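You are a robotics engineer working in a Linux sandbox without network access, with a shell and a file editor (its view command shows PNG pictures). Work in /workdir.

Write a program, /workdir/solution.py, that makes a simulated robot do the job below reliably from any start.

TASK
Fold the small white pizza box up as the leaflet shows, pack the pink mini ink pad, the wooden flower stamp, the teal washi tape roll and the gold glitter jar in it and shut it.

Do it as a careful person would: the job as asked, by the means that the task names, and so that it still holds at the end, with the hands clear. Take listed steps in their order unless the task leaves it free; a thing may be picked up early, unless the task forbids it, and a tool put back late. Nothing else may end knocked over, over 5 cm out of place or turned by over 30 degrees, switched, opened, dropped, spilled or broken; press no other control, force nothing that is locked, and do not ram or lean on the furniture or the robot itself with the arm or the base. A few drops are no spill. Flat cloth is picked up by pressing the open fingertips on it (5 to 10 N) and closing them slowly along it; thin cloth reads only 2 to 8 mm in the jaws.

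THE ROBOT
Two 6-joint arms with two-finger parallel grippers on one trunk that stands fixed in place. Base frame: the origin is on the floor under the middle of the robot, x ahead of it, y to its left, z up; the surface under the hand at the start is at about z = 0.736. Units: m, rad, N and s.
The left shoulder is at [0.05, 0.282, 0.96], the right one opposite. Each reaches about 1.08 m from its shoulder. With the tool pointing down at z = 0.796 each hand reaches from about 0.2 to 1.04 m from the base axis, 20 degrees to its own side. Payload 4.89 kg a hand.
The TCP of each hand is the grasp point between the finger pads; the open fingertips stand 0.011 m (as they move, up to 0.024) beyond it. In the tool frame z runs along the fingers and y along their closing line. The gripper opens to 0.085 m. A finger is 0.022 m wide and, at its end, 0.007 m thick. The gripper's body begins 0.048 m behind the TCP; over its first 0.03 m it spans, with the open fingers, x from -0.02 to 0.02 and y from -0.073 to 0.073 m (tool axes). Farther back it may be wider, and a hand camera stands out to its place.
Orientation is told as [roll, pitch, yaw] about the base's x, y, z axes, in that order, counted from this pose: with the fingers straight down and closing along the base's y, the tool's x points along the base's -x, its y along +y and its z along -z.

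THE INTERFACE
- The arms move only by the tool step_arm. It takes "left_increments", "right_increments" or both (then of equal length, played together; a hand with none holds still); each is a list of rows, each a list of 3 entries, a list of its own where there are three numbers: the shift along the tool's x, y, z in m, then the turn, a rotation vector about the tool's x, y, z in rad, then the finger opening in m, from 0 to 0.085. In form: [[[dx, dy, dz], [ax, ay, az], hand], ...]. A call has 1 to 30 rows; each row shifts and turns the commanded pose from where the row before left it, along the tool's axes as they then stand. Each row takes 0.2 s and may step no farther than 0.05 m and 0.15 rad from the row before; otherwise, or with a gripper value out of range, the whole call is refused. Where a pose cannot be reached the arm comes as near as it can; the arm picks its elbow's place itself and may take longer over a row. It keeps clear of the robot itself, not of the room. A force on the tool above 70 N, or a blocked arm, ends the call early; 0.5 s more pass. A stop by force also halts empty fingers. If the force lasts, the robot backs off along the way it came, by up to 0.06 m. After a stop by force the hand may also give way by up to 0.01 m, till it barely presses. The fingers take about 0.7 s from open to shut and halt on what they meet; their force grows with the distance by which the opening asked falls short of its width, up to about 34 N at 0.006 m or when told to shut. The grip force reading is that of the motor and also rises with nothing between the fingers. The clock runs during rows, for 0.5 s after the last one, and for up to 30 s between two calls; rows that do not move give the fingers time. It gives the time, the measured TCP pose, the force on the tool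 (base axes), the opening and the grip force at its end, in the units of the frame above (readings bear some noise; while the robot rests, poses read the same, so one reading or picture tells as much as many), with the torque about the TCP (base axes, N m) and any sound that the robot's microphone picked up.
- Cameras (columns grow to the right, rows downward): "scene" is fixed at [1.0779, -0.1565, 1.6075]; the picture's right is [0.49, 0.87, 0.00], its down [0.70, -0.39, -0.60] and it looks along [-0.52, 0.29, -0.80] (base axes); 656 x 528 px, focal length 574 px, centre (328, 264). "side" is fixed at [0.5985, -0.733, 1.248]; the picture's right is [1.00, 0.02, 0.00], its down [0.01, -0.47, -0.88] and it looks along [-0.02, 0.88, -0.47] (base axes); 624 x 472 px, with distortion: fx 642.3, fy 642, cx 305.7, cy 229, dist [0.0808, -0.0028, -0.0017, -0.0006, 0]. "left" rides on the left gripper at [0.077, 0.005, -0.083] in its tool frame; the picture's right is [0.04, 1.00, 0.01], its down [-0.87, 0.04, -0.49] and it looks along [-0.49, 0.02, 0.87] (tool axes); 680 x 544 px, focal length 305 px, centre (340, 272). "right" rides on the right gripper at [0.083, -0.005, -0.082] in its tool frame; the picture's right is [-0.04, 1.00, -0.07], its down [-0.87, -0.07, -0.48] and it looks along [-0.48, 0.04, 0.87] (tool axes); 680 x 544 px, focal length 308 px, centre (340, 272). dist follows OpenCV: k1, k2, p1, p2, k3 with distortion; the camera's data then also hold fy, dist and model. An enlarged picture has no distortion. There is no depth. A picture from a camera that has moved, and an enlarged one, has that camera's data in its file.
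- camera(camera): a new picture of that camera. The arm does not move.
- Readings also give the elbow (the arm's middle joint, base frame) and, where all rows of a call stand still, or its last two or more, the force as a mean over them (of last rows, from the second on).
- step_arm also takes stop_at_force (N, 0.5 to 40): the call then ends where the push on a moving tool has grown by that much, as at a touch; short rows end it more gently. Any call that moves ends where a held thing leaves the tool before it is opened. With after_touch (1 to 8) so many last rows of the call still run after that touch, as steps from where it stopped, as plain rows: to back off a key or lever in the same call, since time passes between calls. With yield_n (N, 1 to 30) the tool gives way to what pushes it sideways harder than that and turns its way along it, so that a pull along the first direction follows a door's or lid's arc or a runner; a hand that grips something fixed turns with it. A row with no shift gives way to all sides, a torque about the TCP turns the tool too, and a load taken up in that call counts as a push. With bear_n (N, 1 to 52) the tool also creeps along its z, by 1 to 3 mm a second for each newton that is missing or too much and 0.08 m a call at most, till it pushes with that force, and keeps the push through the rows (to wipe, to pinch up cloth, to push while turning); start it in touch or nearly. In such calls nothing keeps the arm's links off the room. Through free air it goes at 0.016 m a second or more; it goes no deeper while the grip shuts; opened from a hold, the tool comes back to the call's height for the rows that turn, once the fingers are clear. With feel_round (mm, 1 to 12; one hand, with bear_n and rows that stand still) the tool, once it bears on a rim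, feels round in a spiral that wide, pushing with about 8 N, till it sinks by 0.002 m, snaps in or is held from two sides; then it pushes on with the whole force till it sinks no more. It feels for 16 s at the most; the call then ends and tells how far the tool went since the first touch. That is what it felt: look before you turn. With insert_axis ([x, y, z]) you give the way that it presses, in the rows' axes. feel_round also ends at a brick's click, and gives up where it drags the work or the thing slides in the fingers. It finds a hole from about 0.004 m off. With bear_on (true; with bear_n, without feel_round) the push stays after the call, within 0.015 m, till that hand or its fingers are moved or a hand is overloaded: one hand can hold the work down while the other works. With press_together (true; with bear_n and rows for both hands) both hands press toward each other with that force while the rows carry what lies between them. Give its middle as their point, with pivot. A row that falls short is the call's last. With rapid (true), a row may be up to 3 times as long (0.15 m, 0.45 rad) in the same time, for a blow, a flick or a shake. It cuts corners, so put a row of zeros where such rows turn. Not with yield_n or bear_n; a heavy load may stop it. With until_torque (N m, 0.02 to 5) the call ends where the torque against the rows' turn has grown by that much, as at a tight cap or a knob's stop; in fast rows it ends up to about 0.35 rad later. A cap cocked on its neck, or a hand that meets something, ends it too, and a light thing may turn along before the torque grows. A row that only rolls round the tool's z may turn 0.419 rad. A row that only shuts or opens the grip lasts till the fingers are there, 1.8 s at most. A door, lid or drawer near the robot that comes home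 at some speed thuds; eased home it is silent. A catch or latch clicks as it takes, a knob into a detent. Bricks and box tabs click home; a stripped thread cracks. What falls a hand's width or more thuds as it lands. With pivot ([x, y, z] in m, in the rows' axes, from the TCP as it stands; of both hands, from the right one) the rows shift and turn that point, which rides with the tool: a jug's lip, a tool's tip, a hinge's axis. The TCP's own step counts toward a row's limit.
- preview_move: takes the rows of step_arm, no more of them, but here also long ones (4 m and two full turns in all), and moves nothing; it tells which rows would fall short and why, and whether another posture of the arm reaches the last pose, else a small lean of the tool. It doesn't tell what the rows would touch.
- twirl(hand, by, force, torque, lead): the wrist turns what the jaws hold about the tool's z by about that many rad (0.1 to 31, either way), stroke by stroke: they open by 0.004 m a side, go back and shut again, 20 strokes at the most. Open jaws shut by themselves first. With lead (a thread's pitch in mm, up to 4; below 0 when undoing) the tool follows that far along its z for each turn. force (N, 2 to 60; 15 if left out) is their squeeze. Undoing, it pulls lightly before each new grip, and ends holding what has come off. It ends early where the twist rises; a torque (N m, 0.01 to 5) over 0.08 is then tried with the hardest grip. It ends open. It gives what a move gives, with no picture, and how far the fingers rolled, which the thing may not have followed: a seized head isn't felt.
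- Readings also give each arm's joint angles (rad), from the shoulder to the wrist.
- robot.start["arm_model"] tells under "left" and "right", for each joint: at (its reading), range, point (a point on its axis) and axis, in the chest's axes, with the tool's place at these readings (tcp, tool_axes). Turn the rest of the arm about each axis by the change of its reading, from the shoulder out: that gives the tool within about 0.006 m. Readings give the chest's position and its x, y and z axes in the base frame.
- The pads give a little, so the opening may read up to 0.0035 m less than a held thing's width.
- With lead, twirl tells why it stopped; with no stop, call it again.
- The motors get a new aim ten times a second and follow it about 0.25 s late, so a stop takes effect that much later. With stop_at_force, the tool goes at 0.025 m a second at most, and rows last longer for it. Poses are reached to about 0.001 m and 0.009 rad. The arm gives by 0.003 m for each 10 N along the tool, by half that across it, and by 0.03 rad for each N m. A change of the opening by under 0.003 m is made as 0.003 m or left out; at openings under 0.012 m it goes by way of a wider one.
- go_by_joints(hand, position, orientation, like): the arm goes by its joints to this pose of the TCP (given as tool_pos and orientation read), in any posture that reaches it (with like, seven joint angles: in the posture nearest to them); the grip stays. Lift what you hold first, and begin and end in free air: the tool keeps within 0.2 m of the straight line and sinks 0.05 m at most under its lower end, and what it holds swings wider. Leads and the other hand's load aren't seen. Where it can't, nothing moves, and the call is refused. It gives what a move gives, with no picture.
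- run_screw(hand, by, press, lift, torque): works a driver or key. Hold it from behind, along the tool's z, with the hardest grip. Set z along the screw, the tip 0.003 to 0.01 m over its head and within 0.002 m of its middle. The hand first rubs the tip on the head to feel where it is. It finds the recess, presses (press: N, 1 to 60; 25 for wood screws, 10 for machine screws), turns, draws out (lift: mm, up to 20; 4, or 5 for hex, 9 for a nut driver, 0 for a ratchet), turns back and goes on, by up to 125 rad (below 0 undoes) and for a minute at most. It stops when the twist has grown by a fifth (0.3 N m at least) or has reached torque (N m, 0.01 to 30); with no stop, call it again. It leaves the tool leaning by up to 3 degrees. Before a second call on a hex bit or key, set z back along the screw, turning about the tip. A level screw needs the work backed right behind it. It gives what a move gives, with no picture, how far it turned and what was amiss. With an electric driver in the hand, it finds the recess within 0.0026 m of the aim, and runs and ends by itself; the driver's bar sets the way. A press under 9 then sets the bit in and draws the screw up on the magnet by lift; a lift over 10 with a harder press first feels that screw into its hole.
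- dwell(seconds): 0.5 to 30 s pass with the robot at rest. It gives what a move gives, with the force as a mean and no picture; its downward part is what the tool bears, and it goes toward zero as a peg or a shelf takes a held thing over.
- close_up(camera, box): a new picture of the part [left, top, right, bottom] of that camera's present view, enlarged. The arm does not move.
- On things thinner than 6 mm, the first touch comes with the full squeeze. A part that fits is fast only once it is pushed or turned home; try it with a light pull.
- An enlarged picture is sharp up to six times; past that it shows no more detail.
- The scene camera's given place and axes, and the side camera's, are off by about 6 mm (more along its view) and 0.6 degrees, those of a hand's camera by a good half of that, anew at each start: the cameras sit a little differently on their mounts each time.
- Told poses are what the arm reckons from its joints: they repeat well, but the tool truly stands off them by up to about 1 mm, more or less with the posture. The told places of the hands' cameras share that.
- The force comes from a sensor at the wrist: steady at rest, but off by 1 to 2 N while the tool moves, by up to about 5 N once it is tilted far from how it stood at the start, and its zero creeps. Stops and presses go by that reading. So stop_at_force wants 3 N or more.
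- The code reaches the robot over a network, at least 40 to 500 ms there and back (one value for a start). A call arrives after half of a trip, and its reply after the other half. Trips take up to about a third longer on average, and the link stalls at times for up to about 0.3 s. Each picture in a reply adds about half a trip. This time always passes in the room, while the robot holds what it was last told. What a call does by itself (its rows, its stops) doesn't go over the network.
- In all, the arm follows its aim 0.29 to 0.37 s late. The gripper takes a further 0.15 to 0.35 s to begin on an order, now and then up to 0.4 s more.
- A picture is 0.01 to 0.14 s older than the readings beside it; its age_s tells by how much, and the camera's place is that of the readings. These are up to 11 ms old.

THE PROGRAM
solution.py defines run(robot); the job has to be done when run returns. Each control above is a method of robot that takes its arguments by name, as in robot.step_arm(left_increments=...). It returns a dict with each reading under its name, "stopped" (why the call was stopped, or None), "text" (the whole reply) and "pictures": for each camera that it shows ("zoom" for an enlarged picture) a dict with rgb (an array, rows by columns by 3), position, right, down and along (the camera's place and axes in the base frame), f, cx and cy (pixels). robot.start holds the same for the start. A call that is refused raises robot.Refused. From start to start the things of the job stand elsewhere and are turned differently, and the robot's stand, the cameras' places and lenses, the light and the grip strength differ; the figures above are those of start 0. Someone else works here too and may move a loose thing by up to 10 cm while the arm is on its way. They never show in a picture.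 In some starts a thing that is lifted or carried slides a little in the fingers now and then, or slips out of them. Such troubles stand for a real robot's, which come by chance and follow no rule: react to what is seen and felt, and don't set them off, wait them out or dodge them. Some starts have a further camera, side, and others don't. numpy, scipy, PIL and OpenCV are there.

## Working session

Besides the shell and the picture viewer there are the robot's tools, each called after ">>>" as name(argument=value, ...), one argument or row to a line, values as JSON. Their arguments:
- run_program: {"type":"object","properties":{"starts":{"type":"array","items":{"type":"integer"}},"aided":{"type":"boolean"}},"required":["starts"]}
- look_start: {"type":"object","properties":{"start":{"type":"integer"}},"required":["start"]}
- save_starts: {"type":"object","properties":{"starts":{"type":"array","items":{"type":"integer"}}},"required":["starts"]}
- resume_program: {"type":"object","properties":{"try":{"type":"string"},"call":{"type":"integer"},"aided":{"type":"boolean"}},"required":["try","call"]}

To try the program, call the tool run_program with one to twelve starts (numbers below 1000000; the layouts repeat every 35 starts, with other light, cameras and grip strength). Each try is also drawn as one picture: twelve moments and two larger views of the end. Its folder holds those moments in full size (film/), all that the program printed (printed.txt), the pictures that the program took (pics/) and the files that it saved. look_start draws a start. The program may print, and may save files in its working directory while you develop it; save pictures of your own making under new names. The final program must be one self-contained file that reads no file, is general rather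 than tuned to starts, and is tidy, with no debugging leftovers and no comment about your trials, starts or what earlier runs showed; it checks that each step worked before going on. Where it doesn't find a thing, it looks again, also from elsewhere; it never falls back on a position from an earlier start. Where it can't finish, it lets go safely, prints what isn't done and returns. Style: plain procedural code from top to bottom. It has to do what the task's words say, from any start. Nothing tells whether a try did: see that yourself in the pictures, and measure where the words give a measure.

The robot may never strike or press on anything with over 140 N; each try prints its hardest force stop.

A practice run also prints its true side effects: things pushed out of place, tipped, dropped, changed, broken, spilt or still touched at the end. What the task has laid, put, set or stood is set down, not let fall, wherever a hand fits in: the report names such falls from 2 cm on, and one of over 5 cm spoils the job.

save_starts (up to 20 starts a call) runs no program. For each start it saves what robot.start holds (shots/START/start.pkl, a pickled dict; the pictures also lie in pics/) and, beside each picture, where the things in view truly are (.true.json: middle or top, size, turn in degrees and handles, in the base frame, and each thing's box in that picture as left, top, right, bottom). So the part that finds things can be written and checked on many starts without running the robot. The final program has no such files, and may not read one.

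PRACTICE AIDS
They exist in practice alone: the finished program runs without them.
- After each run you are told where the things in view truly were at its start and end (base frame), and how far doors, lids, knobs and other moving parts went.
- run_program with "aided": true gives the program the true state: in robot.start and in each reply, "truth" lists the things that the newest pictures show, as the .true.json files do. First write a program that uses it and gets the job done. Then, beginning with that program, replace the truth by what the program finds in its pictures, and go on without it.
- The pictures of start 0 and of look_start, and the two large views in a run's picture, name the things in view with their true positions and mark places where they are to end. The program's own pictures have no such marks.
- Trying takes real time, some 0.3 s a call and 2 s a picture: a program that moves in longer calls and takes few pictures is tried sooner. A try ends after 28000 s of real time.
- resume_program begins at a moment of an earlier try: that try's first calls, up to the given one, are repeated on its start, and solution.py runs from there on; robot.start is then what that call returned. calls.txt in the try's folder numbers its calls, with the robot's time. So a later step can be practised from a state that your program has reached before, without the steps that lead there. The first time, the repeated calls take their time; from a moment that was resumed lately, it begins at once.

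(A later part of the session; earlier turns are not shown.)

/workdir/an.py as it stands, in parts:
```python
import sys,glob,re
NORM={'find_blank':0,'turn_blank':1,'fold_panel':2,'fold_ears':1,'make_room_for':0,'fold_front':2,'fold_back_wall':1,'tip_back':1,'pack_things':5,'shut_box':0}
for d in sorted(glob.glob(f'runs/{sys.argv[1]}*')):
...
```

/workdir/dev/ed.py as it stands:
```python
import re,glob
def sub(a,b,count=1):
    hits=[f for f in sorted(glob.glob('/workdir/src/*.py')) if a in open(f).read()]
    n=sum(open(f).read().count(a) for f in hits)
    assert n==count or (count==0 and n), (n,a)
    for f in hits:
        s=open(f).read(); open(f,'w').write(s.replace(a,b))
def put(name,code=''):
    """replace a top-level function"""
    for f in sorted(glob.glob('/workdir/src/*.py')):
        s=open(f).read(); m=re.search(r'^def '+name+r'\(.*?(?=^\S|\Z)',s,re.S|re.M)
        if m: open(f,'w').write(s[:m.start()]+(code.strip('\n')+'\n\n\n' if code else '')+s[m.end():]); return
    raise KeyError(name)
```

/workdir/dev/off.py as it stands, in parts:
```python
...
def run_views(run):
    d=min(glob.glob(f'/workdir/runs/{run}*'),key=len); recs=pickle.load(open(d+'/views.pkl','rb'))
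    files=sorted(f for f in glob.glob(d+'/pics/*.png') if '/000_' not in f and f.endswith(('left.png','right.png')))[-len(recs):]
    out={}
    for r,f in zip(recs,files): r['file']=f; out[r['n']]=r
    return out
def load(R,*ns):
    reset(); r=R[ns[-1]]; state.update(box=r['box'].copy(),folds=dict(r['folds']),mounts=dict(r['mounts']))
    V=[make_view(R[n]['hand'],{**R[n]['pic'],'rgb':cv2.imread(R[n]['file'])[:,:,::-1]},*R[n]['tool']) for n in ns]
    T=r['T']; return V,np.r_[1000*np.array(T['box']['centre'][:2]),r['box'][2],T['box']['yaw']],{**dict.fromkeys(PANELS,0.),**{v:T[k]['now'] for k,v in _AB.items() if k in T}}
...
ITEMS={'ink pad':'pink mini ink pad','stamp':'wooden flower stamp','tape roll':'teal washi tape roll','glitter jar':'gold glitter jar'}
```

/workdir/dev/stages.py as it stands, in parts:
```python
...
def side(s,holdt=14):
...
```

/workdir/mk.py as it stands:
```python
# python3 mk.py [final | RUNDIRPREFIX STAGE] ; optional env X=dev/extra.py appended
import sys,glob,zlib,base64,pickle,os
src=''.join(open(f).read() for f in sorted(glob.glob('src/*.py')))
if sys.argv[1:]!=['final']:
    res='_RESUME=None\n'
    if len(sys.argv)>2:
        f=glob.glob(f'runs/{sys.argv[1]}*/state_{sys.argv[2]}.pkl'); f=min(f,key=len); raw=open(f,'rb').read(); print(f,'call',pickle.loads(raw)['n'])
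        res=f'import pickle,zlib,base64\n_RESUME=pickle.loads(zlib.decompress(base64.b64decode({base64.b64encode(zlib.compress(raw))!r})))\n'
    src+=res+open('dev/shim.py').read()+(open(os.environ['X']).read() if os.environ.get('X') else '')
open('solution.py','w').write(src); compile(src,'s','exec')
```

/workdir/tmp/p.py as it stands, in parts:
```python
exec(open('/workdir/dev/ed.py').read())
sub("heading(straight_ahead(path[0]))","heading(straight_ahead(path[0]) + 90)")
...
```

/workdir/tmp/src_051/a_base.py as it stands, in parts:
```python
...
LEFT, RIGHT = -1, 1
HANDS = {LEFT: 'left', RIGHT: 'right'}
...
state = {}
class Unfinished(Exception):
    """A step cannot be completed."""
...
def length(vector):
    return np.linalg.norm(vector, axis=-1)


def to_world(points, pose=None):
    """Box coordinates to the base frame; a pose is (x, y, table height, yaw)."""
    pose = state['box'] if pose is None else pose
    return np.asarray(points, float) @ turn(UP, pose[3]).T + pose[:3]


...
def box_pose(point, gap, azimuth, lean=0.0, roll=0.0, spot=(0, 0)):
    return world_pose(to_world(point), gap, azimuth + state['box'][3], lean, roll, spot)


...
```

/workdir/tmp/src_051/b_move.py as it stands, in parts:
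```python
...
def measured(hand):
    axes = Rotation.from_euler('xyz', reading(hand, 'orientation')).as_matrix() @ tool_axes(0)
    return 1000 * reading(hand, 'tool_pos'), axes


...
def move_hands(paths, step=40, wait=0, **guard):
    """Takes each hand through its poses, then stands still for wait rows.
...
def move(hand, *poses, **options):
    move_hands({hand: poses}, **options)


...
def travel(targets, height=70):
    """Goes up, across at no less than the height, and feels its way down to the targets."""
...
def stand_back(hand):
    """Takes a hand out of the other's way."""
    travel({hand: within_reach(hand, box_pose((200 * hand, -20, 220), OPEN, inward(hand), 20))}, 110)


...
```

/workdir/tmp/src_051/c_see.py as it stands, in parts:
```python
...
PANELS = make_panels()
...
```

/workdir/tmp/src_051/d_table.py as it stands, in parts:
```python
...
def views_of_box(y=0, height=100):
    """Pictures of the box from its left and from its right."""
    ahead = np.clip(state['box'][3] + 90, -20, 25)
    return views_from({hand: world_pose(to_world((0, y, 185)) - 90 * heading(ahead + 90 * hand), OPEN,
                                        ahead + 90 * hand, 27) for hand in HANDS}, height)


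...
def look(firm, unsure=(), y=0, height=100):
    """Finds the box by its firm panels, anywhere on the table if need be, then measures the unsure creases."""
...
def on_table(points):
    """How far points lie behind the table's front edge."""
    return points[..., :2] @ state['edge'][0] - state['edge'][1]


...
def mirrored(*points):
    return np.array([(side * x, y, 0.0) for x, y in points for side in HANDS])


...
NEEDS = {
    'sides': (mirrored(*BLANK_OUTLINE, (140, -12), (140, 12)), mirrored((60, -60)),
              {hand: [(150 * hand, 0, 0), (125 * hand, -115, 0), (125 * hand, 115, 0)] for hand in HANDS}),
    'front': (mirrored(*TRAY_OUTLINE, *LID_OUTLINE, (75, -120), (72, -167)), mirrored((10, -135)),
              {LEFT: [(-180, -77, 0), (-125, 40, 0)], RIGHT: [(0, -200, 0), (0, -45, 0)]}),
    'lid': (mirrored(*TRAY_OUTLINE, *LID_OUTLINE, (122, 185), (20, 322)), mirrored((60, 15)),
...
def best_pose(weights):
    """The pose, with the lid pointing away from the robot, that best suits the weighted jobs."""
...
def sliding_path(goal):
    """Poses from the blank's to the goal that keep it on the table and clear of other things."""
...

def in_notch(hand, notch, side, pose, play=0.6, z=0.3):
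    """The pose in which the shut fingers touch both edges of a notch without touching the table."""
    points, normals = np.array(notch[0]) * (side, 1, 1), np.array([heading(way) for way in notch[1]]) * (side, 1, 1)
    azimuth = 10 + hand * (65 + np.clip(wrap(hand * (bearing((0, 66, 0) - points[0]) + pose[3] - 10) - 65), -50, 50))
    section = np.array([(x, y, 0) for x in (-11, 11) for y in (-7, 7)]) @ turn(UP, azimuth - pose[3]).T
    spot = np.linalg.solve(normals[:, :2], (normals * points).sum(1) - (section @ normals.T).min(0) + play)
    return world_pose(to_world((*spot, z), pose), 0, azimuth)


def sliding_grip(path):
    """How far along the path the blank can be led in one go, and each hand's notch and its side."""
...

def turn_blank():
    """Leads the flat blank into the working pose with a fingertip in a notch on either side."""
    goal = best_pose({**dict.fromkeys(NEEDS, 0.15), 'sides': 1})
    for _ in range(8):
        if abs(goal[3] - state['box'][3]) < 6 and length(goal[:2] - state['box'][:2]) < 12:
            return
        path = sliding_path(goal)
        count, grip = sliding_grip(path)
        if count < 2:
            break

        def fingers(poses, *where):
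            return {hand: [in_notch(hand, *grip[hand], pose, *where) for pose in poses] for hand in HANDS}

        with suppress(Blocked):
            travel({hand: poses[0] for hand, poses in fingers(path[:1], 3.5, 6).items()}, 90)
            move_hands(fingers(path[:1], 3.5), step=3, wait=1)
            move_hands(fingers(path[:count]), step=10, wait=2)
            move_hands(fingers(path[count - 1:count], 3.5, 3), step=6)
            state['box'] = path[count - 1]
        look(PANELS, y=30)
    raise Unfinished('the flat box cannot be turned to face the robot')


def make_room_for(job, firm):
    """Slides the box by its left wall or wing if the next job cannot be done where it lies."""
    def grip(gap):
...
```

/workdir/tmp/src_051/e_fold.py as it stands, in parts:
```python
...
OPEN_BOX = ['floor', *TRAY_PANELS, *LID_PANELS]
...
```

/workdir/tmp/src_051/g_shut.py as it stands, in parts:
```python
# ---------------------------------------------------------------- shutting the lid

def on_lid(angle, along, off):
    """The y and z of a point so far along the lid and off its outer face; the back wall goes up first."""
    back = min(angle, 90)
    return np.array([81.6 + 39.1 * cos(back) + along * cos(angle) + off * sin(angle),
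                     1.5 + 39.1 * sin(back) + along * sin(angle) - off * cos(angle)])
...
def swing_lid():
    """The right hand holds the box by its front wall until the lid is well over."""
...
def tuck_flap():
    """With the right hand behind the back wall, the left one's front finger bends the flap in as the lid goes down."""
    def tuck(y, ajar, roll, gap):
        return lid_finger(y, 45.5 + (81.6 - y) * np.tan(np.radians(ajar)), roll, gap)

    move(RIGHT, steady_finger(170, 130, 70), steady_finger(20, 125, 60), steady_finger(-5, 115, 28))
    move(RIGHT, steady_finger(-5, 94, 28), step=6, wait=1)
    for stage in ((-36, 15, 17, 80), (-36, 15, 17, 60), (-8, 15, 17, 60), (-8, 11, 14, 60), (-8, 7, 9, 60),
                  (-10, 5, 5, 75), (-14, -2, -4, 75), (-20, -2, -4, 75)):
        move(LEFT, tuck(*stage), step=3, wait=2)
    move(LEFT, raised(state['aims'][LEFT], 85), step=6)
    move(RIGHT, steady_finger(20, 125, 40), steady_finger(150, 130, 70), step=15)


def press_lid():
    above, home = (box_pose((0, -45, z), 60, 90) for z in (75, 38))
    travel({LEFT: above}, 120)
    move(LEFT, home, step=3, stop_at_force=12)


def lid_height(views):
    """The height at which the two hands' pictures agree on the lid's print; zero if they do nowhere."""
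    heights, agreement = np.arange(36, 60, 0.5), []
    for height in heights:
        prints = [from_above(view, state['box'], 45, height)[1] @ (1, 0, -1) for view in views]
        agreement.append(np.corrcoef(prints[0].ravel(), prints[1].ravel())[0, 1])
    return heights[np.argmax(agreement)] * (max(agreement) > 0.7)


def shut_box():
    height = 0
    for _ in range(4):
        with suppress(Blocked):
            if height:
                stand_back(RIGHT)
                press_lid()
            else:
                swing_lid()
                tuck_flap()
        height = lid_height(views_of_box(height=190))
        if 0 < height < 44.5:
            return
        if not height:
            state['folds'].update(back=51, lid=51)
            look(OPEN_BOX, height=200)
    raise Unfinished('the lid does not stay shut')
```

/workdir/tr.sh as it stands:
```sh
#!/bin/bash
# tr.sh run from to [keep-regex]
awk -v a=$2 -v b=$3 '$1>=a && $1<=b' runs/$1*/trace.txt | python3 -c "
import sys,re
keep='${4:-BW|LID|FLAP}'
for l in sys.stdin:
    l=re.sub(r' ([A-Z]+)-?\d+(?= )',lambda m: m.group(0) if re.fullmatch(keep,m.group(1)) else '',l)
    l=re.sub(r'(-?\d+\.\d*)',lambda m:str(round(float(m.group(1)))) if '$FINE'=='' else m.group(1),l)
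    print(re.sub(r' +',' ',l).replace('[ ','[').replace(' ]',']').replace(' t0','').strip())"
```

```bash
cd /workdir && grep -A9 -B3 "^\[377" runs/051_start43/log.txt | grep -v 'best_pose\|footing' | cut -c1-70; ./tr.sh 051_start43 375 378 X; grep -A9 -B3 "^\[424" runs/051_start48/log.txt | grep -v 'best_pose\|footing'| cut -c1-70; ./tr.sh 051_start48 422 425 X; python3 - <<'E'
exec(open('/workdir/dev/off.py').read())
for d in sorted(glob.glob('runs/05[01]*')):
    R=run_views(d[5:]); last={}; ev=[]
    for n in sorted(R):
        for k,t in ITEMS.items():
            if t in R[n]['T']:
                c=1000*np.array(R[n]['T'][t]['centre'])
                if k in last and length(c-last[k])>4: ev.append(f"{n}{k[0]}{length(c-last[k]):.0f}")
                last[k]=c
    print(d[5:],*ev)
E
```

```text
[369 892s] pack glitter jar [ 8. 50.]
[373 900s] spot 150 s83/2 g90/1
[377 916s] >> ["stopped in row 4 (right hand): the force on the tool c
[381 921s] look d [ 0.1  0.1 -0. ] q0.87 | LS88 RS88 LBE84 RBE84 LFE90
[381 921s] spot 62 t77/2
[382 930s] pack glitter jar [ 8. 50.]
[386 938s] spot 150 t63/3 s82/2 g91/2
[390 948s] spot 150 s81/2 g90/2
[404 983s] look d [-0.   0.1 -0. ] q0.85 | LS88 RS88 LBE84 RBE84 LFE90
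[404 983s] spot 62 t78/2 g90/3
375 r[160 -54 170] F[0 1 0] g48 true [0 0 2] y-81
376 r[159 -55 55] F[0 0 0] g48 true [0 0 2] y-81
377 r[159 -55 35] F[0 -1 2] g48 true [0 0 2] y-81
378 l[-91 0 185] F[-2 2 2] g85 r[85 0 175] F[0 1 2] g85 true [0 0 2] y-81
[417 1198s] pack ink pad [ 7.5 90. ]
[421 1208s] spot 150 i86/1 s80/1
[424 1226s] >> ["stopped in row 5 (right hand): the force on the tool 
[429 1233s] look d [ 0.3 -0.  -0. ] q0.84 | LS89 RS88 LBE84 RBE84 LFE9
[429 1233s] spot 62 t74/2 g88/1
[430 1242s] pack ink pad [ 7.5 90. ]
[434 1252s] spot 150 i88/1 s81/1
[438 1264s] spot 150 i88/1 s74/1
[453 1311s] look d [-0.3  0.3 -0. ] q0.81 | LS89 RS88 LBE84 RBE84 LFE9
[453 1311s] spot 62 t75/3 i78/1 g91/0
422 r[244 136 175] F[1 -1 0] g68 true [1 0 2] y-86
423 r[244 136 54] F[1 0 0] g68 true [1 0 2] y-86
424 r[244 136 25] F[0 0 1] g68 true [1 0 2] y-86
425 l[-90 0 185] F[-1 -1 -1] g85 r[88 -1 180] F[-2 -1 -3] g85 true [1 0 2] y-86
050_start13
050_start36 34g30 366g225 385t205 405i319
050_start43
050_start50 424g363 443t394 463s415 484i357 508i9 508s10 508t9 508g9
050_start66
051_start36 354g207 374t203 393i315 413s354 438i19 438s18 438t19 438g18
051_start38 359t277 378s298 397g176 416i348 440i6 440s6 440t6 440g5
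051_start40 357t236 376i392 395g268 414s354 438i7 438s6 438t7 438g6
051_start43 367t202 380g31 403g177 423s268 442i317 466i7 466s7 466t8 466g7
051_start48 395t209 415g260 428i71 452i255 471s361 495i7 495s6 495t7 495g6
051_start53 357t241 378s249 397g185 417i347 441i9 441s8 441t9 441g8
051_start62 42i14 42s20 42t21 42g20 439t185 460g233 480i302 499s378 523i7 523s7 523t7 523g7
051_start66 395t252 414g158 434i304 454s230 478i8 478s7 478t7 478g6
```

```bash
cd /workdir; ./tr.sh 051_start36 424 436 'BW|LID|FLAP'; echo; ./tr.sh 051_start66 464 476 'BW|LID|FLAP'; python3 - <<'E'
exec(open('/workdir/dev/off.py').read())
for d in sorted(glob.glob('runs/051*')):
    state.update(pickle.load(open(d+'/state_17.pkl','rb'))['state'])
    print(d[5:],on_table(to_world(mirrored((78,-84)))).round(),state['edge'][0].round(2),round(state['edge'][1]))
E
```

```text
424 l[-11 -74 66] F[0 1 1] g80 BW91 LID73 FLAP58 true [0 -1 2] y-85
425 l[-14 -66 75] F[1 2 1] g60 BW89 LID75 FLAP58 true [0 -2 2] y-85
426 l[-12 -37 62] F[1 -2 1] g60 BW88 LID76 FLAP109 true [1 -1 2] y-85
427 l[-13 -37 58] F[1 -3 4] g61 BW88 LID79 FLAP110 true [1 -1 2] y-85
428 l[-13 -37 55] F[0 -3 5] g62 BW88 LID82 FLAP111 true [0 -2 2] y-85
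429 l[-13 -43 52] F[0 5 12] g79 BW91 LID78 FLAP92 true [-1 -3 2] y-85
430 l[-14 -45 54] F[2 8 20] g84 BW91 LID77 FLAP92 true [0 -13 2] y-86
431 l[-16 -57 46] F[1 -1 3] g76 BW90 LID89 FLAP91 true [-2 -21 2] y-86
432 l[-15 -57 45] F[1 -2 2] g76 r[-5 94 28] F[-1 0 1] g0 BW90 LID90 FLAP91 true [-2 -21 2] y-86
433 l[-15 -57 85] F[1 0 0] g75 BW90 LID90 FLAP90 true [-2 -21 2] y-86
434 r[150 130 70] F[-1 0 0] g0 LID90 FLAP90 true [-2 -21 2] y-86
435 l[-89 0 187] F[2 0 0] g85 r[83 0 179] F[-1 0 0] g85 LID90 true [-2 -21 2] y-86
436 l[-90 0 185] F[2 1 1] g85 r[89 0 185] F[-1 0 1] g85 LID90 true [-2 -21 2] y-86

464 r[-5 94 27] F[1 1 0] g0 BW91 LID70 FLAP60 true [0 -2 2] y-85
465 l[-12 -74 67] F[0 0 0] g81 BW91 LID73 FLAP60 true [0 -2 2] y-85
466 l[-14 -66 75] F[1 0 0] g60 BW90 LID74 FLAP60 true [0 -2 2] y-85
467 l[-13 -37 62] F[1 -3 0] g61 BW89 LID75 FLAP110 true [0 -2 2] y-85
468 l[-14 -37 58] F[0 -3 2] g62 BW89 LID77 FLAP109 true [0 -2 2] y-85
469 l[-14 -37 56] F[1 -4 5] g62 o5 BW88 LID81 FLAP112 true [-1 -2 2] y-85
470 l[-14 -46 48] F[0 2 1] g76 BW88 LID85 FLAP91 true [-1 -6 2] y-85
471 l[-16 -51 47] F[1 2 1] g76 BW89 LID91 FLAP89 true [-1 -7 2] y-85
472 l[-16 -57 46] F[1 2 2] g76 BW89 LID92 FLAP88 true [-1 -7 2] y-85
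473 l[-16 -57 86] F[1 0 -1] g75 BW88 LID93 FLAP87 true [-1 -7 2] y-85
474 r[149 131 68] F[0 1 0] g0 LID93 FLAP87 true [-1 -7 2] y-85
475 l[-90 0 189] F[1 0 0] g85 r[84 0 178] F[0 1 0] g85 LID93 true [-1 -7 2] y-85
476 l[-90 0 184] F[1 1 0] g85 r[89 0 184] F[0 1 0] g85 LID93 true [-1 -7 2] y-85
051_start36 [ 97. 106.] [1.   0.03] 227
051_start38 [170. 177.] [1. 0.] 168
051_start40 [113. 157.] [ 0.98 -0.18] 297
051_start43 [134. 125.] [0.98 0.21] 317
051_start48 [-9. 36.] [ 0.97 -0.22] 486
051_start53 [128. 156.] [ 1.   -0.03] 308
051_start62 [-8. 32.] [ 0.98 -0.19] 486
051_start66 [-8. 42.] [ 0.97 -0.25] 541
```

```bash
cd /workdir && python3 - <<'E'
exec(open('dev/ed.py').read())
sub("(-10, 5, 5, 75), (-14, -2, -4, 75), (-20, -2, -4, 75))","(-8, 4, 5, 64), (-10, 2, 2, 72), (-15, -2, -4, 75))")
sub("play=0.6, z=0.3):","play=0.6, z=-0.9):")
sub("touch both edges of a notch without touching the table.","touch both edges of a notch and just graze the table.")
put('turn_blank','''
def turn_blank():
    """Leads the flat blank into the working pose with a fingertip in a notch on either side."""
    def fingers(poses, *where):
        return {hand: [in_notch(hand, *grip[hand], pose, *where) for pose in poses] for hand in HANDS}

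    goal = best_pose({**dict.fromkeys(NEEDS, 0.15), 'sides': 1})
    for _ in range(12):
        if abs(goal[3] - state['box'][3]) < 6 and length(goal[:2] - state['box'][:2]) < 12:
            return
        path = sliding_path(goal)
        count, grip = sliding_grip(path)
        if count < 2:
            break
        with suppress(Blocked):
            travel({hand: poses[0] for hand, poses in fingers(path[:1], 3.5, 6).items()}, 90)
            move_hands(fingers(path[:1], 3.5), step=3, wait=1)
            with suppress(Blocked):
                move_hands(fingers(path[:count]), step=10, wait=2, stop_at_force=7)
            reached = np.argmin(sum(length([pose[0] for pose in poses] - measured(hand)[0])
                                    for hand, poses in fingers(path).items()))
            state['box'] = path[reached]
            move_hands(fingers([path[reached]], 3.5, 5), step=6)
        look(PANELS, y=30)
    raise Unfinished('the flat box cannot be turned to face the robot')
''')
put('press_lid','''
def press_lid():
    above, home = (box_pose((0, -45, z), 60, 90) for z in (75, 38))
    stand_back(RIGHT)
    travel({LEFT: above}, 120)
    move(LEFT, home, step=3, stop_at_force=12)


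def distance_from_edge():
    return on_table(to_world(mirrored((78, -84)))).min()


def push_from_edge():
    """Pushes the shut box by its front wall until it stands well on the table."""
    def fingers(y):
        return box_pose((0, y, 14), 70, 90, spot=(-11, 0))

    stand_back(RIGHT)
    travel({LEFT: fingers(-120)}, 120)
    state['box'][:3] = to_world((0, 35 - distance_from_edge(), 0))
    move(LEFT, fingers(-83), fingers(-100), step=5, stop_at_force=8)
''')
put('shut_box','''
def shut_box():
    height = 0
    for _ in range(6):
        with suppress(Blocked):
            if not height:
                swing_lid()
                tuck_flap()
            elif height > SHUT_HEIGHT:
                press_lid()
            else:
                push_from_edge()
        height = lid_height(views_of_box(height=190))
        if 0 < height <= SHUT_HEIGHT and distance_from_edge() > 20:
            return
        if not height:
            state['folds'].update(back=51, lid=51)
            look(OPEN_BOX, height=200)
    raise Unfinished('the lid does not stay shut')
''')
sub("""shutting the lid

def on_lid""","""shutting the lid

SHUT_HEIGHT = 44.0


def on_lid""")
E
python3 mk.py
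```

```text
(no output)
```

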